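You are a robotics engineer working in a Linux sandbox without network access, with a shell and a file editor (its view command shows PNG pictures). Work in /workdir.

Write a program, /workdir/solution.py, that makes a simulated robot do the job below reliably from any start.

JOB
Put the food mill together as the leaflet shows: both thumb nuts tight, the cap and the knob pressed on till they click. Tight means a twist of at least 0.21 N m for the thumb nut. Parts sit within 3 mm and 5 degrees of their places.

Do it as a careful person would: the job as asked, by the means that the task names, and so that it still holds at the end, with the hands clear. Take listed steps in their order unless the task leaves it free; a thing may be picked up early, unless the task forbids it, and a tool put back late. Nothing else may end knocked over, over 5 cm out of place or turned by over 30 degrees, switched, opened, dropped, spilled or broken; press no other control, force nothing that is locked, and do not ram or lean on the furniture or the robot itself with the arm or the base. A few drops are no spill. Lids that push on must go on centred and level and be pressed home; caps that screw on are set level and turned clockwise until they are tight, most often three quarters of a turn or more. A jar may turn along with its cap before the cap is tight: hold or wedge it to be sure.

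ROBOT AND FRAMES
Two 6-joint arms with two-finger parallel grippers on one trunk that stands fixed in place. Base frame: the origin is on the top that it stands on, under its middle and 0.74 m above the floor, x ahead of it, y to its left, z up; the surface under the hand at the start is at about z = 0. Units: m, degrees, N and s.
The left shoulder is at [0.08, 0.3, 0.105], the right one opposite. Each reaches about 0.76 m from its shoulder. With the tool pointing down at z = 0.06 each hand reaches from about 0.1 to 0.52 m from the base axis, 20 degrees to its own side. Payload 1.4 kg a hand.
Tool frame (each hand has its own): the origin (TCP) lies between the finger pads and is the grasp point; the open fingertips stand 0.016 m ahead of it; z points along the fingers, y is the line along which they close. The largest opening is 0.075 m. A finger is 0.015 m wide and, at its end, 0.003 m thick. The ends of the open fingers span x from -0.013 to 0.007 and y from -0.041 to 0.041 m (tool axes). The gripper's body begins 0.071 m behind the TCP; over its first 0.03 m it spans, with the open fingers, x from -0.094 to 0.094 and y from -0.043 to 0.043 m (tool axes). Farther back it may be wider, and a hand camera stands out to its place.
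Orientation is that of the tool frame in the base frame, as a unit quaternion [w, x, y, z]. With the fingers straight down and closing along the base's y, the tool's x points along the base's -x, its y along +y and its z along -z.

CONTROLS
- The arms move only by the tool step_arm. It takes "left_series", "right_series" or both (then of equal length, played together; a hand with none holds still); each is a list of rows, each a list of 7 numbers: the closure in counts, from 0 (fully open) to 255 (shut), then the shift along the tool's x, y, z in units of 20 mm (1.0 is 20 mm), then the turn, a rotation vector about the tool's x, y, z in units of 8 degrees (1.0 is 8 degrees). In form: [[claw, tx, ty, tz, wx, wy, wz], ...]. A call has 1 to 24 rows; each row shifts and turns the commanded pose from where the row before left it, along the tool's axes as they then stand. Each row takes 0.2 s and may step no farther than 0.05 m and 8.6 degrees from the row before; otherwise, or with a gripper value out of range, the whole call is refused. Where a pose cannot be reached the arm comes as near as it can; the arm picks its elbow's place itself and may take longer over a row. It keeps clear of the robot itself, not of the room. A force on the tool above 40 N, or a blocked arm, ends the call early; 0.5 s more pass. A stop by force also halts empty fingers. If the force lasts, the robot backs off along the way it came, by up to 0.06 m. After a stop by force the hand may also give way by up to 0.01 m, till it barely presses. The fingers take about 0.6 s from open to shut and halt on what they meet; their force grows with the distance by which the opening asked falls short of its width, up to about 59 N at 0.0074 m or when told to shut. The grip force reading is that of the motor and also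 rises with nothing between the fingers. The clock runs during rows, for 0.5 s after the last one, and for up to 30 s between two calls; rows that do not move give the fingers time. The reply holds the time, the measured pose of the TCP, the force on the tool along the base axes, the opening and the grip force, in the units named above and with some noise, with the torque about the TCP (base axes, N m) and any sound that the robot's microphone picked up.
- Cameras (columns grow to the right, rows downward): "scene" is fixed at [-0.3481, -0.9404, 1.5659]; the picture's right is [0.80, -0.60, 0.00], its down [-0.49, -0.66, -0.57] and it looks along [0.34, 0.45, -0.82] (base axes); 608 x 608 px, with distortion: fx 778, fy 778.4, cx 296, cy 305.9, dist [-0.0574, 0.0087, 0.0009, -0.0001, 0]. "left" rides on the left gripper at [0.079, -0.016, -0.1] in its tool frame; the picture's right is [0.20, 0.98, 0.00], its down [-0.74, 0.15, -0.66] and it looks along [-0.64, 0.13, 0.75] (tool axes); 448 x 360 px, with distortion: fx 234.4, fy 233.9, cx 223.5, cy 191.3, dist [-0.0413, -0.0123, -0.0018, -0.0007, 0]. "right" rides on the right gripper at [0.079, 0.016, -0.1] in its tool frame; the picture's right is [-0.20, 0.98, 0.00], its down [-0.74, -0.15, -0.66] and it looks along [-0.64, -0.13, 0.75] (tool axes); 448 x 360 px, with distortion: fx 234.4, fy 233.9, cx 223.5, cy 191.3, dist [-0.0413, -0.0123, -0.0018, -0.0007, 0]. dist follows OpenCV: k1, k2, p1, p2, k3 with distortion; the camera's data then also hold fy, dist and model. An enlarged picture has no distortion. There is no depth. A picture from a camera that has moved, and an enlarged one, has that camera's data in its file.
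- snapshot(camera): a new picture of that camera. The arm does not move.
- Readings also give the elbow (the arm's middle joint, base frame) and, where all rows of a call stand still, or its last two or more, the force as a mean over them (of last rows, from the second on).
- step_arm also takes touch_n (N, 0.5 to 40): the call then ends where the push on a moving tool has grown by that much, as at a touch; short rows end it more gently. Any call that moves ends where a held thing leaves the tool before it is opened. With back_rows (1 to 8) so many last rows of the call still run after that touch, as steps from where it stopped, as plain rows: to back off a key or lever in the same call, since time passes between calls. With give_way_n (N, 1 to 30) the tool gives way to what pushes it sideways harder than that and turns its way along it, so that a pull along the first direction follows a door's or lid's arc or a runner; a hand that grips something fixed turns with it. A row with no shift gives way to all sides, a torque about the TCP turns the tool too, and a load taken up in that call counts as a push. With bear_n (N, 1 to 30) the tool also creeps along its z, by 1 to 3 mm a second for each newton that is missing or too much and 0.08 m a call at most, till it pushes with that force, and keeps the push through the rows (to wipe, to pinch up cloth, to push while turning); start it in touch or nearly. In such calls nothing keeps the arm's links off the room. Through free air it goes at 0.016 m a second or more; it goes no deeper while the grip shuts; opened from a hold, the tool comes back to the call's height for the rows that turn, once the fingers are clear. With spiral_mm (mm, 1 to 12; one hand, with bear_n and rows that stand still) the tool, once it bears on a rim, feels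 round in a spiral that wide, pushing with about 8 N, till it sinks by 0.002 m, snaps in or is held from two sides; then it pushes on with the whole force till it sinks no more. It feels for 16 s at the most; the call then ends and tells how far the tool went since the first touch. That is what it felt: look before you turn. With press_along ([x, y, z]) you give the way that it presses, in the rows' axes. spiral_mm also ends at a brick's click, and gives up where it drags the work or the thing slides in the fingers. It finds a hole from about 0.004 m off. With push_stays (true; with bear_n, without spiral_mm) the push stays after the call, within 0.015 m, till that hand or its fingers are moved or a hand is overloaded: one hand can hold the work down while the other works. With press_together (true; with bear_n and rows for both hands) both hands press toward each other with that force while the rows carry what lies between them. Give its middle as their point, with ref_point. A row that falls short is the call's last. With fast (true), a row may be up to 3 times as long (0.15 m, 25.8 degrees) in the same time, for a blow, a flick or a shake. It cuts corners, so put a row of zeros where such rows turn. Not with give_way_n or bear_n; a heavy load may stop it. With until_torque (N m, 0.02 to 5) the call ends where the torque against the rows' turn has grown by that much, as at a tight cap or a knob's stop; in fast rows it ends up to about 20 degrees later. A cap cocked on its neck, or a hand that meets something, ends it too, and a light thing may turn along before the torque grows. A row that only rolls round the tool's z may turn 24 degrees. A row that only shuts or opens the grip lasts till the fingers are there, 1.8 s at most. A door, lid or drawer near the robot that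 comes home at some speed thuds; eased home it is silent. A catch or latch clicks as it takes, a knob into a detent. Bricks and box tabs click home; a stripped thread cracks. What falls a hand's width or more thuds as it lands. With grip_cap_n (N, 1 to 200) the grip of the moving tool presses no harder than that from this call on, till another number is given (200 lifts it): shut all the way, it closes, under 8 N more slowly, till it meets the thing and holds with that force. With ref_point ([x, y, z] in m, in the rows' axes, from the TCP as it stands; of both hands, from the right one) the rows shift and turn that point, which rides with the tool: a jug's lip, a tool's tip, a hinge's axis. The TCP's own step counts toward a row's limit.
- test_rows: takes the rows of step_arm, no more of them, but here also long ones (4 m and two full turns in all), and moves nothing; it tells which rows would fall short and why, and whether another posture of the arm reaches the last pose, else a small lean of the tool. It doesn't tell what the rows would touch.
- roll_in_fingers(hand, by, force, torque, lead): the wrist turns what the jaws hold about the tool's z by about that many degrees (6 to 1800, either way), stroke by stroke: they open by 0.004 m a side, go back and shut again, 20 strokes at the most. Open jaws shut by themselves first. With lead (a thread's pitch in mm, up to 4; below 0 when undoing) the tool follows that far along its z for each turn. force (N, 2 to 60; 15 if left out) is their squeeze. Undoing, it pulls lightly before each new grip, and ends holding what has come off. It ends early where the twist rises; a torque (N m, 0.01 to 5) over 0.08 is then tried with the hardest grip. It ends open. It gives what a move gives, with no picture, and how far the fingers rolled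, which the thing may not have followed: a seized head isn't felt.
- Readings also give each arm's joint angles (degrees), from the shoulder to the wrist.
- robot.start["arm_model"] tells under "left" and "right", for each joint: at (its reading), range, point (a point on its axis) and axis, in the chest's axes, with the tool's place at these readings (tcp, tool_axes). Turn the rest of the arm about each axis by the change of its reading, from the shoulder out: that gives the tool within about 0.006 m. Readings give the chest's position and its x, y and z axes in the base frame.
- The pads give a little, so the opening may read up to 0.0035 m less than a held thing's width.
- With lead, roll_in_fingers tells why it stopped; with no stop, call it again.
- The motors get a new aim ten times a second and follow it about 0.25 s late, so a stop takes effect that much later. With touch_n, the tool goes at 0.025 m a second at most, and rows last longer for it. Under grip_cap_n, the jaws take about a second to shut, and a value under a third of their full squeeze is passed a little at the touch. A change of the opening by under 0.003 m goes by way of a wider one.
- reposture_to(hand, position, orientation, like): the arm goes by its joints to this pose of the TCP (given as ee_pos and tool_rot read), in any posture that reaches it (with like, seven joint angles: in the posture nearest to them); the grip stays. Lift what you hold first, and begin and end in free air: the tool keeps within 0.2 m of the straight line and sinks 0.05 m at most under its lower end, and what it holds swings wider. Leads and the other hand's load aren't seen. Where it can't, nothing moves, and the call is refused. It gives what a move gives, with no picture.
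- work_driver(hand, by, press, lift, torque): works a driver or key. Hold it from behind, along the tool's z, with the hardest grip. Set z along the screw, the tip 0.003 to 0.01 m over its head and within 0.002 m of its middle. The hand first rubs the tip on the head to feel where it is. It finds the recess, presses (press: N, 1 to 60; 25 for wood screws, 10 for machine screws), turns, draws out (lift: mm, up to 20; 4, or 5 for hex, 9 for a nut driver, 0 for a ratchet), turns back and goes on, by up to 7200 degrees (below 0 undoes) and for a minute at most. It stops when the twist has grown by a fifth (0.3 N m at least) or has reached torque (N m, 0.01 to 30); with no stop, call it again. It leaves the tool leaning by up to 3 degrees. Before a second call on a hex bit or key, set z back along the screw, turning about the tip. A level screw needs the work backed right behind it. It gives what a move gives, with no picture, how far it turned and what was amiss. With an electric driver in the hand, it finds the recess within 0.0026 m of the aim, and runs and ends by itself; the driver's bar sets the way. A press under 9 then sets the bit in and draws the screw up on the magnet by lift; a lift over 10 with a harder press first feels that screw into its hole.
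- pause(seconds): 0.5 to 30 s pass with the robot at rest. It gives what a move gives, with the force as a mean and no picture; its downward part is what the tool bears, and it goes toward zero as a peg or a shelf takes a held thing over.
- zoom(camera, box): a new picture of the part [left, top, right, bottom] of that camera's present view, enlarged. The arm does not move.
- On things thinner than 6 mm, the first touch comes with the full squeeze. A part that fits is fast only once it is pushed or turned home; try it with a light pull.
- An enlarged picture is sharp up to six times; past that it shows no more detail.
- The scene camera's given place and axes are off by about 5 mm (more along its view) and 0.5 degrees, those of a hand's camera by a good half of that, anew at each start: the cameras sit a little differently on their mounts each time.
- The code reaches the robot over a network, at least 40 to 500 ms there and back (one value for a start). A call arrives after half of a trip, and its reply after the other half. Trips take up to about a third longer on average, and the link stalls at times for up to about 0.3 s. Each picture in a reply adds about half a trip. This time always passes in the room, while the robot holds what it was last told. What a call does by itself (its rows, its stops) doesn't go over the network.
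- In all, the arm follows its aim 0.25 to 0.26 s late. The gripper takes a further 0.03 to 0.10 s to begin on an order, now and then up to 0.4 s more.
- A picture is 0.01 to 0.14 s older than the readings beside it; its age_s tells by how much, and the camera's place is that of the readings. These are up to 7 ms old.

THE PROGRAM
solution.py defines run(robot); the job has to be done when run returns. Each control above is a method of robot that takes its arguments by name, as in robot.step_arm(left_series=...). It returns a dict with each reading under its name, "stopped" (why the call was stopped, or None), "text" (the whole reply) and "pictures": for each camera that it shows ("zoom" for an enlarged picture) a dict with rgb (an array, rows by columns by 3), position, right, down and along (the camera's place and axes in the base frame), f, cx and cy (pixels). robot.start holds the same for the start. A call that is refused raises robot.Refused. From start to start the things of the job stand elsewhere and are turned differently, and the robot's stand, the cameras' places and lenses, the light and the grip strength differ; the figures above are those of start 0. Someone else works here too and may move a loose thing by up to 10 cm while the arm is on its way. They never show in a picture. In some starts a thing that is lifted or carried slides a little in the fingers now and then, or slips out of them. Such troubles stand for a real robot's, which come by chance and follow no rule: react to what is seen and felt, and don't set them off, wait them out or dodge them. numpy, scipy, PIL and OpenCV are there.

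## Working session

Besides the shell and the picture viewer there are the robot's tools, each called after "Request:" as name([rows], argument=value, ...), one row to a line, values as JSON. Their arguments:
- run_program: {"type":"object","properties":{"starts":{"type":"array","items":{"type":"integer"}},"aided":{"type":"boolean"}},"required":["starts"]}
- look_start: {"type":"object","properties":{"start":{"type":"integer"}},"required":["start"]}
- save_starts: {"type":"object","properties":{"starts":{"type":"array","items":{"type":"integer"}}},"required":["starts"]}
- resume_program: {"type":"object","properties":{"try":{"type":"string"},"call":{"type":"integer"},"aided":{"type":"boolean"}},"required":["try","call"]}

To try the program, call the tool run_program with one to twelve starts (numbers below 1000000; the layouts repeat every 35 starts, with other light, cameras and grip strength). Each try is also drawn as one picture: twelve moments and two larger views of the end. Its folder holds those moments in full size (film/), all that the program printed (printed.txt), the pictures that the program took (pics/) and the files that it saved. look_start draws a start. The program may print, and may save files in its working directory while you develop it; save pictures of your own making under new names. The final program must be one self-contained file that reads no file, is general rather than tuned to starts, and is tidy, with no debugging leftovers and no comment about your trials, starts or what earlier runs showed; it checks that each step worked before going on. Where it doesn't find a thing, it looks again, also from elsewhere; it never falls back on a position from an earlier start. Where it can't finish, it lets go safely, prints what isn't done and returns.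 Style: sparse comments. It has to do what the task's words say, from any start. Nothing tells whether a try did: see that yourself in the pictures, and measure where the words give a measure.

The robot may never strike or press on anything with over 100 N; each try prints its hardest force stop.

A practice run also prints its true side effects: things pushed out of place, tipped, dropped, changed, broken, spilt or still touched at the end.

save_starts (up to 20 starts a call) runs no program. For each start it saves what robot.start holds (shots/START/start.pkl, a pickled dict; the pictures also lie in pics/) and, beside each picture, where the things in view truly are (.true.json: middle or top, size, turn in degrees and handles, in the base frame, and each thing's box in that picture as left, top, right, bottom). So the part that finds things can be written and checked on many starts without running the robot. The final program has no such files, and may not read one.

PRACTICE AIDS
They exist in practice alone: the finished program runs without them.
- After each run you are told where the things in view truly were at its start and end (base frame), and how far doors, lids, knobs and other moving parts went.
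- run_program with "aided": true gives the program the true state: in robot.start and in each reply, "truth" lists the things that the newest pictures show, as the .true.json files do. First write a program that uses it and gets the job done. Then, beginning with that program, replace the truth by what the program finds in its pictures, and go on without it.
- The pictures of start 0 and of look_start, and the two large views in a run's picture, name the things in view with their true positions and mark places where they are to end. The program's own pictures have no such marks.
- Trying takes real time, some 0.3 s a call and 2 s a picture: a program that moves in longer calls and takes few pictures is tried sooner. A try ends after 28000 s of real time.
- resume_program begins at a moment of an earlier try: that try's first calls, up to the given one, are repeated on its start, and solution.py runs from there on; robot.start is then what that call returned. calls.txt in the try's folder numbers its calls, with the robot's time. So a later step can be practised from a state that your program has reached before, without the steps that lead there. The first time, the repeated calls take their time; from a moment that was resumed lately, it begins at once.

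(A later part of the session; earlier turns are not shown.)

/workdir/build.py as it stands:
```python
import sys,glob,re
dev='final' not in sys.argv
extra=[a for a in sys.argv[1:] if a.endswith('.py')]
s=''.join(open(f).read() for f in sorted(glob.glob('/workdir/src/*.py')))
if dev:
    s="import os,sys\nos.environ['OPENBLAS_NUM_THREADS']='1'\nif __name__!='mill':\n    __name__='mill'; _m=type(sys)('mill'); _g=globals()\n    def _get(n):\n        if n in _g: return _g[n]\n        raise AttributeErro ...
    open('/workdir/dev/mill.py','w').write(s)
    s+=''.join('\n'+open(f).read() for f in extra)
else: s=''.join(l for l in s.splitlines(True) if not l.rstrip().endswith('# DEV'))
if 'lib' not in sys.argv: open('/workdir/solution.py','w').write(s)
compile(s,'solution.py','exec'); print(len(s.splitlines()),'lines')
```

```bash
cd /workdir && cat src/85_hands.py
```

```text
# ---------------------------------------------------------------- picking up and putting down

STANDS = 0.01       # the height of the stands on which bridge and crank lie ready


def travel_time(arm, q):
    return abs((q - arm.q) * [1.5, 1, 1, 1, 1, 0.7]).max(-1)


class Hands(Survey):
    """Takes parts up and puts them down."""

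    def __init__(self, robot):
        super().__init__(robot)
        self.mounted, self.origin = [], None

    def on_stack(self, part):
        x, y, z = abs(move(inv(self.foot.T), part.middle))
        return x < 0.125 and y < 0.08 and z > FOOT_TOP * MM

    def close_ups(self, point, radius):
        """Whole and enlarged views of a place, from two sides."""
        wholes, zooms = [], []
        for arm in sorted(self.arms, key=lambda arm: abs(norm((point - arm.base)[:2]) - 0.15)):
            if len(zooms) < 2 and arm not in self.loads and self.park(self.other(arm)):
                space = self.space(arm)
                q, cameras = self.outlooks(arm, space, point, 0.15 + radius, 0.34 + radius, radius + 0.02)
                rays = cameras[:, :3, 3] - point
                costs = travel_time(arm, q) + 5 * norm(rays, axis=1) + 2 * abs(angle(rays, UP) - 40 * DEG)
                for _ in range(min(len(q), 5)):
                    crowded = sum(6 * np.maximum(40 * DEG - angle(rays, v.T[:3, 3] - point), 0) for v in zooms)
                    k = (costs + crowded).argmin()
                    costs[k] += 100
                    if len(zooms) < 2 and self.go(arm, q[k], space):
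                        wholes.append(self.tint(self.snap(arm)))
                        zooms += [self.tint(view) for view in [self.zoom(arm, point, radius + 0.025)] if view]
        return wholes, zooms

    def set_on_ground(self, part, views):
        """Depth is what the pictures tell least well; the ground under the part tells it better."""
        up, dots = UP * np.sign(part.T[2, 2]), part.mesh.dots(4 * MM)
        if angle(part.T[:3, 2], up) < 5 * DEG:
            carry([part], spin(np.cross(part.T[:3, 2], up), part.middle))
        P = move(part.T, dots)
        gaps = np.array([(P[:, 2] - edge(self.floor, np.ones((5, 5))).ravel()[cells(P)]).min() for edge in (cv2.dilate, cv2.erode)])
        gap = np.clip(0, *(gaps - STANDS * (part.kind in ('bridge', 'crank') and gaps[0] > 4 * MM)))
        ray = np.mean([unit(view.T[:3, 3] - part.middle) for view in views], axis=0)
        log('ground', gaps / MM) if abs(gap) > 3 * MM else None  # DEV
        if abs(gap) < 7 * MM:
            carry([part], shift(-gap * ray / ray[2]))

    def inspect(self, part):
        """Measures the part from close by. Gives whether it is there, and the pictures of its surroundings."""
        wholes, views = self.close_ups(part.middle, part.mesh.radius)
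        self.carve(wholes)
        if not views:
            return False, wholes
        others, poses, lying = self.standing([part]), [part.T], not self.on_stack(part)
        for view in views:
            view.unknown = view.flags
        if lying:
            attitudes = np.vstack([way[3] for way in LOOKS[part.kind][1]])
            if part.mesh.radius > 0.04:
                attitudes = turn(2, degrees(-12, 13, 2)) @ pose(part.T[:3, :3], [0, 0, 0])
            poses += [T for _, T in self.guesses(part.kind, attitudes, part.middle[:2], views)]
        found, likeness = self.recognise(part.kind, poses, views, others)
        log('inspect', part.kind, float(likeness), found.middle, (found.middle - part.middle) / MM, float(angle(found.T[:3, 2], UP) / DEG))  # DEV
        keep_fit(views, [found], others, 'inspect')  # DEV
        if likeness < 0.45:
            return False, wholes
        part.T = found.T
        if lying:
            self.set_on_ground(part, views)
        return True, wholes

    def locate(self, kind, choose):
        """A loose part of this kind, freshly measured; None if it is nowhere to be found. choose ranks several."""
        place, views = None, []
        for effort in range(6):
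            spare = [b for b in self.parts if b.kind == kind and b not in self.mounted]
            if spare:
                part = min(spare, key=choose)
                there, wholes = self.inspect(part)
                if there:
                    return part
                self.parts.remove(part)
                place, views = part.middle, views + wholes
            spots = self.spots()
            nearby = place is not None and effort < 2
            spots = spots[norm(spots[:, :2] - place[:2], axis=1) < 0.14] if nearby else spots
            self.ceiling = 0.07
            try:
                for arm in self.arms:
                    if len(spots) and norm(spots - arm.base, axis=1).min() < 0.35 and self.park(self.other(arm)):
                        views += self.tour(arm, spots, 4 if nearby else 9, [v.T for v in views])
            finally:
                self.ceiling = 0.0
            self.take_stock(views, place if nearby else None)
            log('searched', kind, effort, len(views), self.missing())  # DEV
        return None

    def resting_places(self, part, space):
        """Poses in which the part stands free on level ground, the handiest first."""
        points = part.mesh.points
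        base = norm(points[points[:, 2] < 2 * MM, :2] - part.mesh.middle[:2], axis=1).max()
        free = (space.heights < self.floor + MM) & ((self.unseen < self.floor + MM) | self.shadow([part]))
        room = sum(cv2.distanceTransform(np.uint8(free & (abs(self.floor - z) < MM)), cv2.DIST_L2, 5) * CELL
                   for z in (0, BOARD_TOP * MM))
        fits = np.argwhere(room[::5, ::5] > min(base, 0.05) + 0.014) * 5
        spots = np.c_[CORNER + CELL * fits, self.floor[tuple(fits.T)]]
        reach = np.array([norm(spots[:, :2] - arm.base[:2], axis=1) for arm in self.arms])
        costs = (abs(reach - 0.3).sum(0) + 0.4 * norm(spots - part.middle, axis=1) + (reach.min(0) < 0.17)
                 - 4 * np.minimum(room[tuple(fits.T)] - base, 0.04))
        chosen = []
        for spot in spots[np.argsort(costs)]:
            if len(chosen) < 8 and all(norm(spot - other) > 0.06 for other in chosen):
                chosen.append(spot)
        yaws = {24: ROUND[:1], 48: ROUND[:1], 2: ROUND[:12:2], 1: ROUND[::3]}[len(GRIPS[part.kind].turns)]
        rests = each(shift(np.reshape(chosen, (-1, 3))), yaws @ shift(-part.mesh.middle * [1, 1, 0]))
        return rests[space.over(rests, part.mesh.dots(7 * MM), 6 * MM) > -MM]

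    def plan(self, part, seat, scatter):
        """Arm, equivalent pose and grasp to take the part with, where it goes next, and whether that is its seat."""
        kind, grip, starts, small = part.kind, GRIPS[part.kind], holds(part), part.mesh.radius < 0.032
        self.squeeze = None
        spaces = [Space(self.heights([part]), arm, self.other(arm), self.other(arm).parked) for arm in self.arms]
        takes = np.array([rate(space, kind, starts, self.clearance(part), 12) for space in spaces]) + grip.costs
        if takes.min() > 8 or scatter > 1:
            self.squeeze = part.middle
            bold = [Space(self.heights([part]), arm, self.other(arm), self.other(arm).parked) for arm in self.arms]
            takes = np.array([rate(b, kind, starts, self.clearance(part), 12, s) for b, s in zip(bold, spaces)]) + grip.costs
        takes += scatter * rng.random(takes.shape)
        gives = np.array([rate(space, kind, each(seat.frame(), seat.turns), seat.travel, seat.lean) for space in spaces])
        gives += grip.seat_costs + seat.costs()[:, None]

        def cheapest(gives):
            total = takes.min(1) + gives.min(1)
            a, n = np.unravel_index(total.argmin(), total.shape)
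            return total[a, n], self.arms[a], starts[takes[a, :, n].argmin()], grip.grasps[n], gives[a, :, n].argmin()

        best, arm, start, grasp, k = cheapest(gives)
        plan = arm, start, grasp, seat.turns[k], True
        log('direct', kind, float(best), arm.name, float(takes.min()), float(gives.min()))  # DEV
        tips = [0] + [9, -9, 18, -18] * bool(small) + [90, -90] * bool(small and part.T[2, 2] < -0.3)
        for rest in self.resting_places(part, spaces[0]) if best > 12 and np.isfinite(takes.min()) else []:
            rests = each(rest, grip.turns[:24])
            onward = (np.array([rate(space, kind, rests).min(0) for space in spaces]) + grip.costs + gives.min(1)).min()
            extra = np.tile([onward + abs(tip) / 6 if abs(tip) < 45 else 30 for tip in tips], len(rests))
            if np.isfinite(extra).any():
                drops = each(rests, turn(1, np.multiply(tips, DEG)))
                drops = rise(rest[2, 3] - move(drops, part.mesh.points)[..., 2].min(1)) @ drops
                cost, arm, start, grasp, k = cheapest(np.array([rate(s, kind, drops) for s in spaces]) + extra[:, None])
                if 0.6 * cost + 5 < best:
                    best, plan = 0.6 * cost + 5, (arm, start, grasp, drops[k], False)
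                if best < 0.6 * takes.min() + 12:
                    break
        log('plan', kind, float(best), plan[0].name, plan[4], 'pitch', float(angle(plan[2][:3, 2], -UP) / DEG), plan[2][:3, 3], self.squeeze)  # DEV
        if not np.isfinite(best):
            raise Trouble(f'there is no way to grasp the {kind}')
        return plan

    def clearance(self, part):
        """How far the part has to be raised before it can be moved sideways."""
        low = move(part.T, part.mesh.points)[:, 2].min() + (0.056 if part.kind == 'hopper' else 0)
        return max(0.03, (0.17 - low) * self.on_stack(part))

    def follow(self, arm, tools, pivots=None, hinge=None, pace=0.3, **options):
        """Goes through these tool poses, leaning outward where the arm has to."""
        hinges = None if hinge is None else np.tile(hinge, (len(tools), 1))
        q, _ = arm.lean(tools, tools[:, :3, 3] if pivots is None else pivots, 30, hinges)
        if np.isnan(q).any():
            raise Trouble('a pose is out of reach')
        return arm.glide(q, pace, **options)

    def back_off(self, arm, distance=0.045):
        self.follow(arm, arm.tool() @ rise(-np.linspace(0, distance, 6)[1:]), pace=0.4)

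    def lift(self, arm, height):
        self.follow(arm, rise(np.linspace(0, height, 9)[1:]) @ arm.tool(), pace=0.35)

    def opening(self, arm, part, tool):
        """As wide as there is room to open the fingers around the part."""
        grip, space = GRIPS[part.kind], self.space(arm, [part])
        for width in np.linspace(grip.opening, grip.width + 7 * MM, 4):
            if space.over(rise(2 * MM)[None] @ tool, arm.hand(width).dots(9 * MM), 2 * MM)[0] > 0:
                break
        return width

    def take_away(self, part):
        """Notes that the ground is bare where the part lay, but for the stands that some lie on."""
        under = self.shadow([part])
        self.unseen[under] = np.minimum(self.unseen, self.floor + STANDS * (part.kind in ('bridge', 'crank')))[under]
        self.parts.remove(part)

    def approach(self, arm, tool, what):
        """Brings the hand to a little behind this pose."""
        behind = tool @ rise(-0.045)
        q, lean = arm.lean(behind[None], behind[None, :3, 3], 22)
        if not np.isfinite(lean[0]) or not self.go(arm, q[0]):
            raise Trouble(f'there is no free way to the {what}')

    def grasps(self, arm, kind):
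        return max(GRIPS[kind].width - 5 * MM, 1.1 * MM) < arm.width < GRIPS[kind].width + 3.5 * MM

    def own_view(self, arm, part):
        return part.mesh.radius < 0.06 and self.zoom(arm, part.middle, part.mesh.radius + 0.02) or self.snap(arm)

    def pick(self, arm, part, grasp):
        others = self.standing([part])
        self.park(self.other(arm))
        arm.grip(self.opening(arm, part, part.T @ grasp))
        self.approach(arm, part.T @ grasp, part.kind)
        view, before = self.tint(self.own_view(arm, part)), part.T
        carry([part], best_step([part], [view], others, lattice(7 * MM, MM), 1.3 * MM))
        freedoms = [loose([part], part.middle, [2, 2, 0.3], [0.1, 0.1, 1.5]), depth_free(view, part.middle)]
        align([(view, part)], freedoms, (2.5, 1.2), others)
        likeness = self.likeness(part, [view], others)
        log('pregrasp', part.kind, float(likeness), (part.T - before)[:3, 3] / MM, freedoms[1].x / MM)  # DEV
        keep_fit([view], [part], others, 'pregrasp')  # DEV
        if likeness < 0.28:
            part.T = before
            raise Trouble(f'the {part.kind} is no longer where it was')
        tool = part.T @ grasp
        way = np.linspace(arm.q, arm.solve(tool), 4)[1:]
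        if np.isnan(way).any() or self.space(arm).from_robot(way).min() < 0.045 and not arm.allows(way):
            raise Trouble(f'the arm cannot get at the {part.kind} this way')
        self.follow(arm, tool @ rise(-np.linspace(0.035, 0.008, 4)))
        arm.settle(tool @ rise(-0.008), sideways=1.5 * MM, height=3 * MM, tries=1)
        arm.settle(tool, sideways=MM, height=0.9 * MM, tries=3)
        log('at grasp', (arm.tool() - tool)[:3, 3] / MM, arm.force)  # DEV
        if norm((arm.tool() - tool)[:3, 3]) > 4 * MM:
            self.back_off(arm)
            raise Trouble(f'the fingers are blocked at the {part.kind}')
        arm.grip(0, grip_cap_n=200)
        log('gripped', arm.width / MM, (arm.tool() - tool)[:3, 3] / MM)  # DEV
        if not self.grasps(arm, part.kind):
            arm.grip(self.opening(arm, part, tool))
            self.back_off(arm)
            raise Trouble(f'the fingers missed the {part.kind}')
        height, self.origin = self.clearance(part), self.origin if self.on_stack(part) else part.T
        self.take_away(part)
        # The jaws centre the part and square it; it can only be off in the plane of the pads.
        off = inv(arm.tool()) @ tool
        self.loads[arm] = Body(part.mesh, shift(off[:3, 3] * [1, 0, 1]) @ turn(1, rotvec(off)[1]) @ inv(grasp), part.kind)
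        self.lift(arm, height)
        self.check_hold(arm)

    def held(self, arm):
        load = self.loads[arm]
        return Body(load.mesh, arm.tool() @ load.T, load.kind)

    def let_go(self, arm):
        """Opens the fingers and draws them back; gives the part."""
        part = self.held(arm)
        arm.relax()
        arm.grip(self.opening(arm, part, arm.tool()))
        del self.loads[arm]
        self.parts.append(part)
        self.back_off(arm)
        return part

    def find_spin(self, part, views, others):
        """Parts with ears, blades or an arm may have turned about their own axis."""
        if part.kind in ('hopper', 'paddle', 'crank'):
            spins = part.T @ turn(2, degrees(-24, 24.1, 0.75)) @ inv(part.T)
            carry([part], best_step([part], views, others, lattice(MM, MM), 1.3 * MM, spins))

    def find_in_hand(self, arm, part, views, others):
        """Finds how the part has slid and tipped between the pads; gives the freedom that it has there."""
        if not self.grasps(arm, part.kind):
            raise Slip(f'the {part.kind} has slipped out of the fingers')
        pivot, axes = arm.tool()[:3, 3], arm.tool()[:3, :3]
        tips = degrees(-27, 28, 3) if part.mesh.radius < 0.06 else degrees(-12, 12.1, 1)
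        motions = np.array([spin(tip * axes[:, 1], pivot) for tip in tips])
        shifts = lattice(8 * MM, MM, [-MM, 0, MM]) @ axes[:, [0, 2, 1]].T
        carry([part], best_step([part], views, others, shifts, 1.3 * MM, motions))
        self.find_spin(part, views, others)
        thin = GRIPS[part.kind].width < 5 * MM
        return loose([part], pivot, [2, 1 + thin, 2], [1 + 2 * thin, 3, 1 + 2 * thin], axes)

    def check_hold(self, arm):
        part, others = self.held(arm), self.standing()
        view, before = self.own_view(arm, part), part.T
        freedoms = [self.find_in_hand(arm, part, [view], others), depth_free(view, part.middle)]
        fit = agreement(align([(view, part)], freedoms, (3, 1.8, 1), others, count=150))
        log('in hand', part.kind, float(fit), 'moved', (part.T - before)[:3, 3] / MM, rotvec(inv(arm.tool()) @ part.T @ inv(before) @ arm.tool()) / DEG, freedoms[1].x / MM)  # DEV
        keep_fit([view], [part], others, 'hand')  # DEV
        if fit > 0.35:
            self.loads[arm].T = inv(arm.tool()) @ part.T

    def put_down(self, arm, goal):
        load = self.loads[arm]
        above = rise(0.03) @ goal @ inv(load.T)
        q, lean = arm.lean(above[None], above[None, :3, 3], 20)
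        if not np.isfinite(lean[0]) or not self.go(arm, q[0]):
            raise Trouble(f'there is no free way to put the {load.kind} down')
        self.check_hold(arm)
        self.follow(arm, rise(np.linspace(0.02, 0.005, 3)) @ goal @ inv(load.T))
        arm.settle(goal @ inv(load.T), sideways=3 * MM, height=MM, tries=3)
        self.let_go(arm)

    def lay_aside(self, arm):
        """Puts the held part back where it lay, or else in a free place."""
        part, space = self.held(arm), self.space(arm)
        goals = np.vstack([self.origin[None], each(self.resting_places(part, space), GRIPS[part.kind].turns[:24])])
        q = arm.solve(goals @ inv(self.loads[arm].T))
        for goal in goals[space.clear(q, 2 * MM, under=-2 * MM)][:6]:
            try:
                return self.put_down(arm, goal)
            except Slip:
                raise
            except Trouble:
                if arm not in self.loads:
                    return
        raise Trouble(f'there is no place to put the {part.kind} down')
```

```bash
cd /workdir && python build.py && cat src/40_arm.py src/50_space.py
```

```text
2344 lines


# ---------------------------------------------------------------- arms

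LOW = np.array([-148, -88, 2, -88, -88, -118]) * DEG
HIGH = np.array([148, 118, 175, 88, 88, 118]) * DEG
BAND = np.array([0.3, 0.45, 0.5, 0.5, 0.4, 0.4]) * DEG      # by how much friction makes the joints trail
DOWN = turn(1, np.pi)
ZEROED = np.array([0, 25, 76, 79, 0, 0]) * DEG              # the posture in which the read position is about right
DOUBT = np.r_[np.array([0.7, 0.9, 1.1, 2, 2, 2.7]) * DEG, [3.5 * MM] * 3]
OPENING = 0.075
# Links as rods (mm): the frame that carries one, its ends, its radius.
LIMBS = [(0, (0, 0, -105), (0, 0, -45), 40), (0, (15, -12, -5), (15, 12, -5), 42), (1, (0, 0, 0), (0, 0, 264), 34),
         (2, (0, 0, 0), (45, 0, 50), 48), (2, (45, 0, 55), (245, 0, 60), 34), (3, (48, 0, -74), (-8, 0, -74), 36),
         (3, (0, 0, 0), (0, 0, -40), 38)]
MAST = [((0, 0, -20), (0, 0, 15), 48), ((0, 0, 15), (-5, 0, 65), 38), ((0, 0, 50), (-135, 0, 520), 22)]
LINKS = [Mesh(*[rod(a, b, r, ends=r / 2) for frame, a, b, r in LIMBS if frame == k]) for k in range(4)]


def to_segment(P, a, b):
    t = np.clip(((P - a) * (b - a)).sum(-1) / ((b - a) ** 2).sum(-1), 0, 1)
    return norm(P - a - t[..., None] * (b - a), axis=-1)


class Arm:
    """One arm. q are its true joint angles: the readings plus the calibrated offsets."""

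    def __init__(self, robot, name, report):
        self.robot, self.name, self.report = robot, name, report
        self.side = 1 if name == 'left' else -1
        start = robot.start
        joints = start['arm_model'][name]['point']
        self.base = np.round(np.add(start['chest position'], [*joints[0][:2], joints[1][2]]), 3)
        self.errors, self.offset, self.drift = np.zeros(9), np.zeros(6), np.zeros(3)
        self.claw, self.hands, self.parked = 0, {}, np.array([self.side * 25, -38, 112, 80, 0, 0]) * DEG
        self.read(start)
        self.aim, self.adrift = self.reading.copy(), True
        self.given_lens = inv(self.chain(self.reading)[-1]) @ camera_pose(start['pictures'][name])
        self.lens = self.given_lens.copy()

    def chain(self, q):
        """The frames of column, upper arm, forearm, wrist and tool."""
        column = shift(self.base + self.drift) @ turn(2, q[..., 0])
        upper = column @ shift([0.02, 0, 0]) @ turn(1, q[..., 1])
        fore = upper @ rise(0.264) @ turn(1, q[..., 2] - np.pi / 2)
        wrist = fore @ shift([0.245, 0, 0.06]) @ turn(1, q[..., 3] - np.pi / 2)
        tool = wrist @ rise(-0.074) @ turn(0, -q[..., 4]) @ turn(2, -q[..., 5]) @ shift([-0.044, 0, -0.1663]) @ DOWN
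        return column, upper, fore, wrist, tool

    def tool(self, q=None):
        return self.chain(self.q if q is None else q)[-1]

    def solve(self, T):
        """Joint angles for tool poses; NaN where out of reach."""
        x, y, z = np.moveaxis(move(T, [-0.044, 0, -0.1663]) - self.base - self.drift, -1, 0)
        swing = np.arctan2(y, x)
        M = turn(2, -swing) @ T @ DOWN
        pitch = np.arctan2(M[..., 0, 2], M[..., 2, 2])
        u, v, fore = np.hypot(x, y) - 0.02 + 0.074 * np.sin(pitch), z + 0.074 * np.cos(pitch), np.hypot(0.245, 0.06)
        cosine = (u * u + v * v - 0.264 ** 2 - fore ** 2) / (2 * 0.264 * fore)
        bend = np.arccos(np.where(abs(cosine) < 1, cosine, np.nan))
        shoulder = np.arctan2(u, v) - np.arctan2(fore * np.sin(bend), 0.264 + fore * np.cos(bend))
        elbow = bend + np.arctan2(0.06, 0.245)
        return np.stack([swing, shoulder, elbow, pitch + np.pi - shoulder - elbow,
                         np.arcsin(np.clip(M[..., 1, 2], -1, 1)), np.arctan2(-M[..., 1, 0], M[..., 1, 1])], -1)

    def leeway(self, q):
        """Degrees to the nearest joint limit. The wrist has to stay ahead of the column, too."""
        q = q - self.offset
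        upper, fore, wrist = np.moveaxis(np.cumsum(q[..., 1:4], -1), -1, 0)
        ahead = 0.264 * np.sin(upper) + 0.245 * np.sin(fore) - 0.06 * np.cos(fore) + 0.074 * np.sin(wrist)
        return np.nan_to_num(np.minimum(np.minimum(q - LOW, HIGH - q).min(-1), 4 * (ahead - 0.02)) / DEG, nan=-90)

    def lean(self, T, pivots, most, hinges=None):
        """Joint angles for tool poses that lean outward about the pivots as little as they must, and that lean."""
        axes = np.cross(unit((T[:, :3, 3] - self.base) * [1, 1, 0]), UP)
        if hinges is not None:
            axes = hinges * np.where((hinges * axes).sum(1) < 0, -1, 1)[:, None]
        q, leans, k = np.full((len(T), 6), np.nan), np.full(len(T), np.inf), np.arange(len(T))
        for lean in np.arange(0, most + 0.1, 2 if len(T) > 60 else 0.5):
            if len(k):
                R = Rotation.from_rotvec(lean * DEG * axes[k]).as_matrix()
                found = self.solve(shift(pivots[k]) @ pose(R, 0 * pivots[k]) @ shift(-pivots[k]) @ T[k])
                good = self.leeway(found) > 0.8
                q[k[good]], leans[k[good]], k = found[good], lean, k[~good]
        return q, leans

    def sway(self, q):
        """The twist that each of the arm's errors gives the tool."""
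        nudges = 1e-5 * np.eye(6)
        steps = self.tool(q + nudges) @ inv(self.tool(q))
        back = (self.tool(ZEROED + nudges) - self.tool(ZEROED))[:, :3, 3]
        return np.c_[np.c_[steps[:, :3, 3] - back, rotvec(steps)].T / 1e-5, np.eye(6, 3)]

    def correct(self, errors):
        """errors: the joints' offsets, and the tool's shift in the zeroed posture."""
        self.errors, self.offset = errors, errors[:6]
        self.drift = errors[6:] - (self.tool(ZEROED + self.offset) - self.tool(ZEROED))[:3, 3]

    def hand(self, width=None):
        mm = int(round((self.width if width is None else width) / MM))
        if mm not in self.hands:
            self.hands[mm] = gripper(mm, self.side)
        return self.hands[mm]

    def bodies(self):
        return [Body(mesh, T) for mesh, T in zip(LINKS + [self.hand()], self.chain(self.q))]

    def limbs(self, q):
        frames = self.chain(q)
        return [(move(frames[k], np.multiply(a, MM)), move(frames[k], np.multiply(b, MM)), r * MM) for k, a, b, r in LIMBS]

    def balls(self, q):
        """Spheres that cover the hand: centres and radii."""
        spots = np.array([[87, -17 * self.side, -110, 21], [40, -8 * self.side, -116, 12], [-44, 0, -115, 36],
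                          [-44, 0, -166, 40], [-15, 35, -68, 32], [-15, -35, -68, 32], [-72, 35, -70, 32],
                          [-72, -35, -70, 32], [-15, 32, -28, 26], [-15, -32, -28, 26], [0, 28, 4, 14],
                          [0, -28, 4, 14]]) * MM
        return move(self.tool(q), spots[:, :3]), spots[:, 3]

    @property
    def q(self):
        return self.reading + self.offset

    def read(self, reply):
        name, sign = self.name, -self.side
        j = reply[name + '_joint angles']
        q = np.array([sign * j[0], j[1], j[3], j[4], sign * (j[5] - 90), sign * j[6]]) * DEG
        self.reading = self.solve(pose(self.chain(q)[-1][:3, :3], reply[name + '_ee_pos'] + self.drift))
        if not abs(self.reading - q).max() < DEG:
            self.reading = q
        self.width = max(reply[name + '_gripper_width'], 0.0)
        self.force, self.moment = np.array(reply[name + '_ft_force']), np.array(reply[name + '_moment'])

    def call(self, control, **args):
        reply = getattr(self.robot, control)(**args)
        self.report(reply)
        return reply

    def series(self, aims):
        poses = self.chain(np.vstack([self.aim, aims]))[-1]
        steps = inv(poses[:-1]) @ poses[1:]
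        rows = np.c_[steps[:, :3, 3] / 0.02, rotvec(steps) / (8 * DEG)].tolist()
        return {self.name + '_series': [[self.claw, *row] for row in rows]}

    def allows(self, path):
        """Whether the robot's own guard lets the arm through these postures."""
        try:
            return 'short' not in self.robot.test_rows(**self.series(path - self.offset))['text']
        except self.robot.Refused:
            return True

    def send(self, aims, **options):
        """Plays joint aims (as read) as rows."""
        for first in range(0, len(aims), 24):
            reply = self.call('step_arm', **self.series(aims[first:first + 24]), **options)
            self.aim = aims[first:first + 24][-1]
            if reply['stopped'] or 'out of reach' in reply['text']:
                self.aim, self.adrift = self.reading.copy(), True
                break
        if 'left the tool' in (reply['stopped'] or ''):
            raise Slip(f'the {self.name} hand lost what it held')
        return reply

    def trace(self, path, **options):
        """One row for each of these joint angles, leading each joint by its friction."""
        last, lead, aims = self.reading, self.aim - self.reading, []
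        for q in path - self.offset:
            lead = np.clip(lead + 2.0 * (q - last), np.minimum(lead, -BAND), np.maximum(lead, BAND))
            lead = lead if len(path) < 3 else (lead + np.clip(lead, -BAND, BAND)) / 2
            aims.append(np.clip(q + lead, LOW + 0.2 * DEG, HIGH - 0.2 * DEG))
            last = q
        return self.send(np.array(aims), **options)

    def glide(self, path, pace=1.0, **options):
        """Goes smoothly from where the arm is through these joint angles."""
        corners = np.vstack([self.q, path])
        at = np.linspace(0, len(corners) - 1, 8 * len(corners) + 40)
        dense = np.transpose([np.interp(at, range(len(corners)), joint) for joint in corners.T])
        poses = self.tool(dense)
        effort = np.max([norm(np.diff(poses[:, :3, 3], axis=0), axis=1) / 0.04, abs(np.diff(dense, axis=0)).max(1) / (7 * DEG),
                         norm(rotvec(inv(poses[:-1]) @ poses[1:]), axis=1) / (6.8 * DEG)], axis=0)
        done = np.r_[0, np.cumsum(effort + 1e-9)]
        count = int(np.ceil(done[-1] / pace))
        strides = np.r_[0.2, 0.55, np.ones(count - 1), 0.6, 0.3, 0.1] if count > 1 else np.ones(2)
        marks = np.cumsum(strides) / strides.sum() * done[-1]
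        return self.trace(np.transpose([np.interp(marks, done, joint) for joint in dense.T]), **options)

    def straight(self, T, pace=0.3, **options):
        path = self.solve(between(self.tool(), T, np.linspace(0, 1, 9)[1:]))
        if np.isnan(path).any():
            raise Trouble('a pose is out of reach')
        return self.glide(path, pace, **options)

    def settle(self, T, points=((0, 0, 0),), sideways=0.8 * MM, height=1.5 * MM, tries=6):
        """Corrects till these points of the tool are as near to their places as asked."""
        for attempt in range(tries + 1):
            off = move(T, points) - move(self.tool(), points)
            error = norm(off[:, :2], axis=1).max()
            if attempt == tries or error < sideways * (1 + 0.12 * attempt) and abs(off[:, 2]).max() < height:
                return error
            self.straight(T)

    def relax(self):
        """In touch: takes the push off."""
        for _ in range(2):
            if (abs(self.aim - self.reading) > 1.5 * BAND).any():
                self.send(np.linspace(self.aim, self.reading, 4)[1:])

    def anchor(self):
        """In free air: makes the robot's commanded pose known again."""
        if self.adrift:
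            q, sign = np.clip(self.reading, LOW + DEG, HIGH - DEG), -self.side
            T, j = self.chain(q)[-1], q / DEG
            self.call('reposture_to', hand=self.name, position=(T[:3, 3] - self.drift).tolist(),
                      orientation=np.roll(Rotation.from_matrix(T[:3, :3]).as_quat(), 1).tolist(),
                      like=[sign * j[0], j[1], 0.0, j[2], j[3], sign * j[4] + 90, sign * j[5]])
            self.aim, self.adrift = q, False

    def grip(self, width, **options):
        self.claw = int(round(255 * (1 - np.clip(width / OPENING, 0, 1))))
        return self.send(np.array([self.aim] * 2), **options)


# ---------------------------------------------------------------- free space

CELL, CORNER, GRID = 2 * MM, np.array([-0.4, -1.0]), (600, 1000)
FROM_CELL = np.array([[0, CELL, CORNER[0]], [CELL, 0, CORNER[1]], [0, 0, 1]])     # (column, row) to (x, y)
GROWTHS = np.array([0, 2, 4, 6, 10, 14, 20]) * MM


def cells(P):
    i = np.clip(((P[..., 0] - CORNER[0]) / CELL + 0.5).astype(np.int32), 0, GRID[0] - 1)
    return i * GRID[1] + np.clip(((P[..., 1] - CORNER[1]) / CELL + 0.5).astype(np.int32), 0, GRID[1] - 1)


def places():
    return CORNER + CELL * np.moveaxis(np.indices(GRID), 0, -1)


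def stamp(heights, bodies):
    heights = heights.astype(np.float32)
    for body in bodies:
        P = move(body.T, body.mesh.dots(1.5 * MM))
        np.maximum.at(heights.ravel(), cells(P), P[:, 2].astype(np.float32))
    return cv2.morphologyEx(heights, cv2.MORPH_CLOSE, np.ones((3, 3)))


class Space:
    """What an arm has to keep clear of: a height map of the room, and the robot itself."""

    def __init__(self, heights, arm, other, posture=None):
        self.arm, self.heights, posture = arm, heights, other.q if posture is None else posture
        self.rods = [(a, b, r + 0.025) for a, b, r in other.limbs(posture)]
        self.rods += [(c, c + MM * UP, r + 0.025) for c, r in zip(*other.balls(posture))]
        self.rods += [(np.multiply(a, MM), np.multiply(b, MM), r * MM) for a, b, r in MAST]
        self.plate = arm.base * [1, 1, 0] + [[0, -0.08, -0.012], [0, 0.08, -0.012]]
        layers, grown = [], np.round(heights * 1e4).astype(np.int16)
        for k in range(round(GROWTHS[-1] / CELL) + 1):
            if np.isclose(k * CELL, GROWTHS).any():
                layers.append(grown.ravel())
            grown = cv2.dilate(grown, cv2.getStructuringElement(cv2.MORPH_CROSS if k % 2 else cv2.MORPH_RECT, (3, 3)))
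        self.layers = np.concatenate(layers)

    def over(self, T, dots, margin):
        """Per pose: the least height of the dots over all that lies within the margin of them."""
        layer = np.searchsorted(GROWTHS, np.broadcast_to(margin, len(T)) + 1e-6) - 1
        out, dots = np.zeros(len(T)), np.c_[dots, np.ones(len(dots))].T.astype(np.float32)
        for k in range(0, len(T), 200):
            P = np.swapaxes(T[k:k + 200, :3].astype(np.float32) @ dots, 1, 2)
            below = self.layers[cells(P) + (layer[k:k + 200] * self.heights.size)[:, None]]
            out[k:k + 200] = (P[..., 2] - below * np.float32(1e-4)).min(1)
        return out

    def from_robot(self, q, load=()):
        """Per posture: how far hand, forearm and load stay from the rest of the robot."""
        limbs = self.arm.limbs(q)
        P, radii = self.arm.balls(q)
        if len(load):
            P, radii = np.hstack([P, move(self.arm.tool(q), load)]), np.r_[radii, np.full(len(load), 0.01)]
        gaps = [(to_segment(P, a[:, None], b[:, None]) - radii - r).min(1) for a, b, r in limbs[:3]]
        gaps.append((to_segment(P, *self.plate) - radii - 0.04).min(1))
        links = [(a + t * (b - a), r) for a, b, r in limbs[2:] for t in (0.25, 0.6, 1)]
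        P, radii = np.hstack([P, np.stack([c for c, _ in links], 1)]), np.r_[radii, [r for _, r in links]]
        gaps += [(to_segment(P, a, b) - radii - r).min(1) - 0.01 for a, b, r in self.rods]
        return np.min(gaps, axis=0)

    def clear(self, q, margin, width=None, load=None, under=None, shyness=0.0):
        """Which postures keep the margin (sideways; under: downward). load: a body posed in the tool's frame."""
        arm = self.arm
        margin = np.broadcast_to(margin, len(q))
        under = margin if under is None else np.broadcast_to(under, len(q))
        ok = arm.leeway(q) > 0.3
        tests = [(4, arm.hand(width).dots(9 * MM)), (3, LINKS[3].dots(20 * MM))]
        if load is not None:
            tests.append((4, move(load.T, load.mesh.dots(7 * MM))))
        for frame, dots in tests:
            k = np.flatnonzero(ok)
            ok[k] = self.over(arm.chain(q[k])[frame], dots, margin[k]) > under[k]
        k = np.flatnonzero(ok)
        ok[k] = self.from_robot(q[k], () if load is None else move(load.T, load.mesh.dots(40 * MM))) > np.minimum(shyness, 2 * margin[k])
        return ok

    def sees(self, eyes, point, spare):
        """Which eyes have a free line to within this distance of the point."""
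        ways = eyes - point
        reach = np.linspace(spare, norm(ways, axis=1), 60).T
        P = point + unit(ways)[:, None] * reach[..., None]
        return (P[..., 2] > self.layers[cells(P) + 2 * self.heights.size] * 1e-4).all(1)

    def route(self, goal, load=None, shyness=0.0):
        """Joint angles to pass through on a free way to the goal, or None."""
        arm, start = self.arm, self.arm.q
        ends = arm.balls(np.array([start, goal]))[0]

        def free(a, b):
            q = np.linspace(a, b, int(abs(b - a).max() / (1.5 * DEG)) + 3)[1:-1]
            away = norm(arm.balls(q)[0][:, None] - ends, axis=-1).max(-1).min(-1)
            q, away = q[away > 0.012], away[away > 0.012]
            margin = np.minimum(0.22 * away, 0.02)
            return all(self.clear(q[k], margin[k], load=load, under=0.7 * margin[k] - 2 * MM, shyness=shyness).all()
                       for k in (slice(2, None, 5), slice(None)))

        def length(*stops):
            return norm(np.diff([start, *stops, goal], axis=0) * [1, 1, 1, 0.6, 0.6, 0.4], axis=1).sum()

        if free(start, goal):
            return [goal]
        tools = each(rise(np.array([0.03, 0.06, 0.1])), arm.tool(np.array([start, goal])))
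        raised = arm.lean(tools, tools[:, :3, 3], 40)[0]
        vias, outs, ins, tried = raised[~np.isnan(raised).any(1)], [], [], set()
        if not self.clear(start[None], 0.0, load=load)[0]:
            outs = [via for via in raised[::2] if self.clear(via[None], 0.004, load=load)[0]][:1]
        for scatter in (0.25, 0.5, 1, 1, 1.6, 1.6, 0):
            for via in sorted(vias[self.clear(vias, 0.01, load=load)], key=length)[:24]:
                out, into = free(start, via), free(via, goal)
                if out and into:
                    return [via, goal]
                outs, ins = outs + [via] * out, ins + [via] * into
            pairs = {(i, j) for i in range(len(outs)) for j in range(len(ins))} - tried
            for i, j in sorted(pairs, key=lambda pair: length(outs[pair[0]], ins[pair[1]]))[:30]:
                if free(outs[i], ins[j]):
                    return [outs[i], ins[j], goal]
                tried.add((i, j))
            vias = start + rng.choice([0, 0, 0.25, 0.5, 0.75, 1, 1], (70, 1)) * (goal - start)
            vias += scatter * DEG * rng.normal([0, -14, -14, 0, 0, 0], [10, 16, 14, 16, 10, 20], vias.shape)
            vias = np.clip(vias, LOW + arm.offset + 2 * DEG, HIGH + arm.offset - 2 * DEG)
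        return None


def postures(arm, count=90000):
    """Random postures to look from, with the camera's pose for each."""
    q = rng.uniform([-125, -60, 50, -25, -35, -108], [125, 50, 150, 60, 35, 108], (count, 6)) * DEG
    q[:, 3] = np.pi - q[:, 1] - q[:, 2] - q[:, 3]
    q = q[arm.leeway(q) > 5]
    tools = arm.tool(q)
    keep = (tools[:, 2, 3] > 0.05) & (tools[:, 2, 3] < 0.36)
    return q[keep], (tools[keep] @ arm.lens).astype(np.float32)
```

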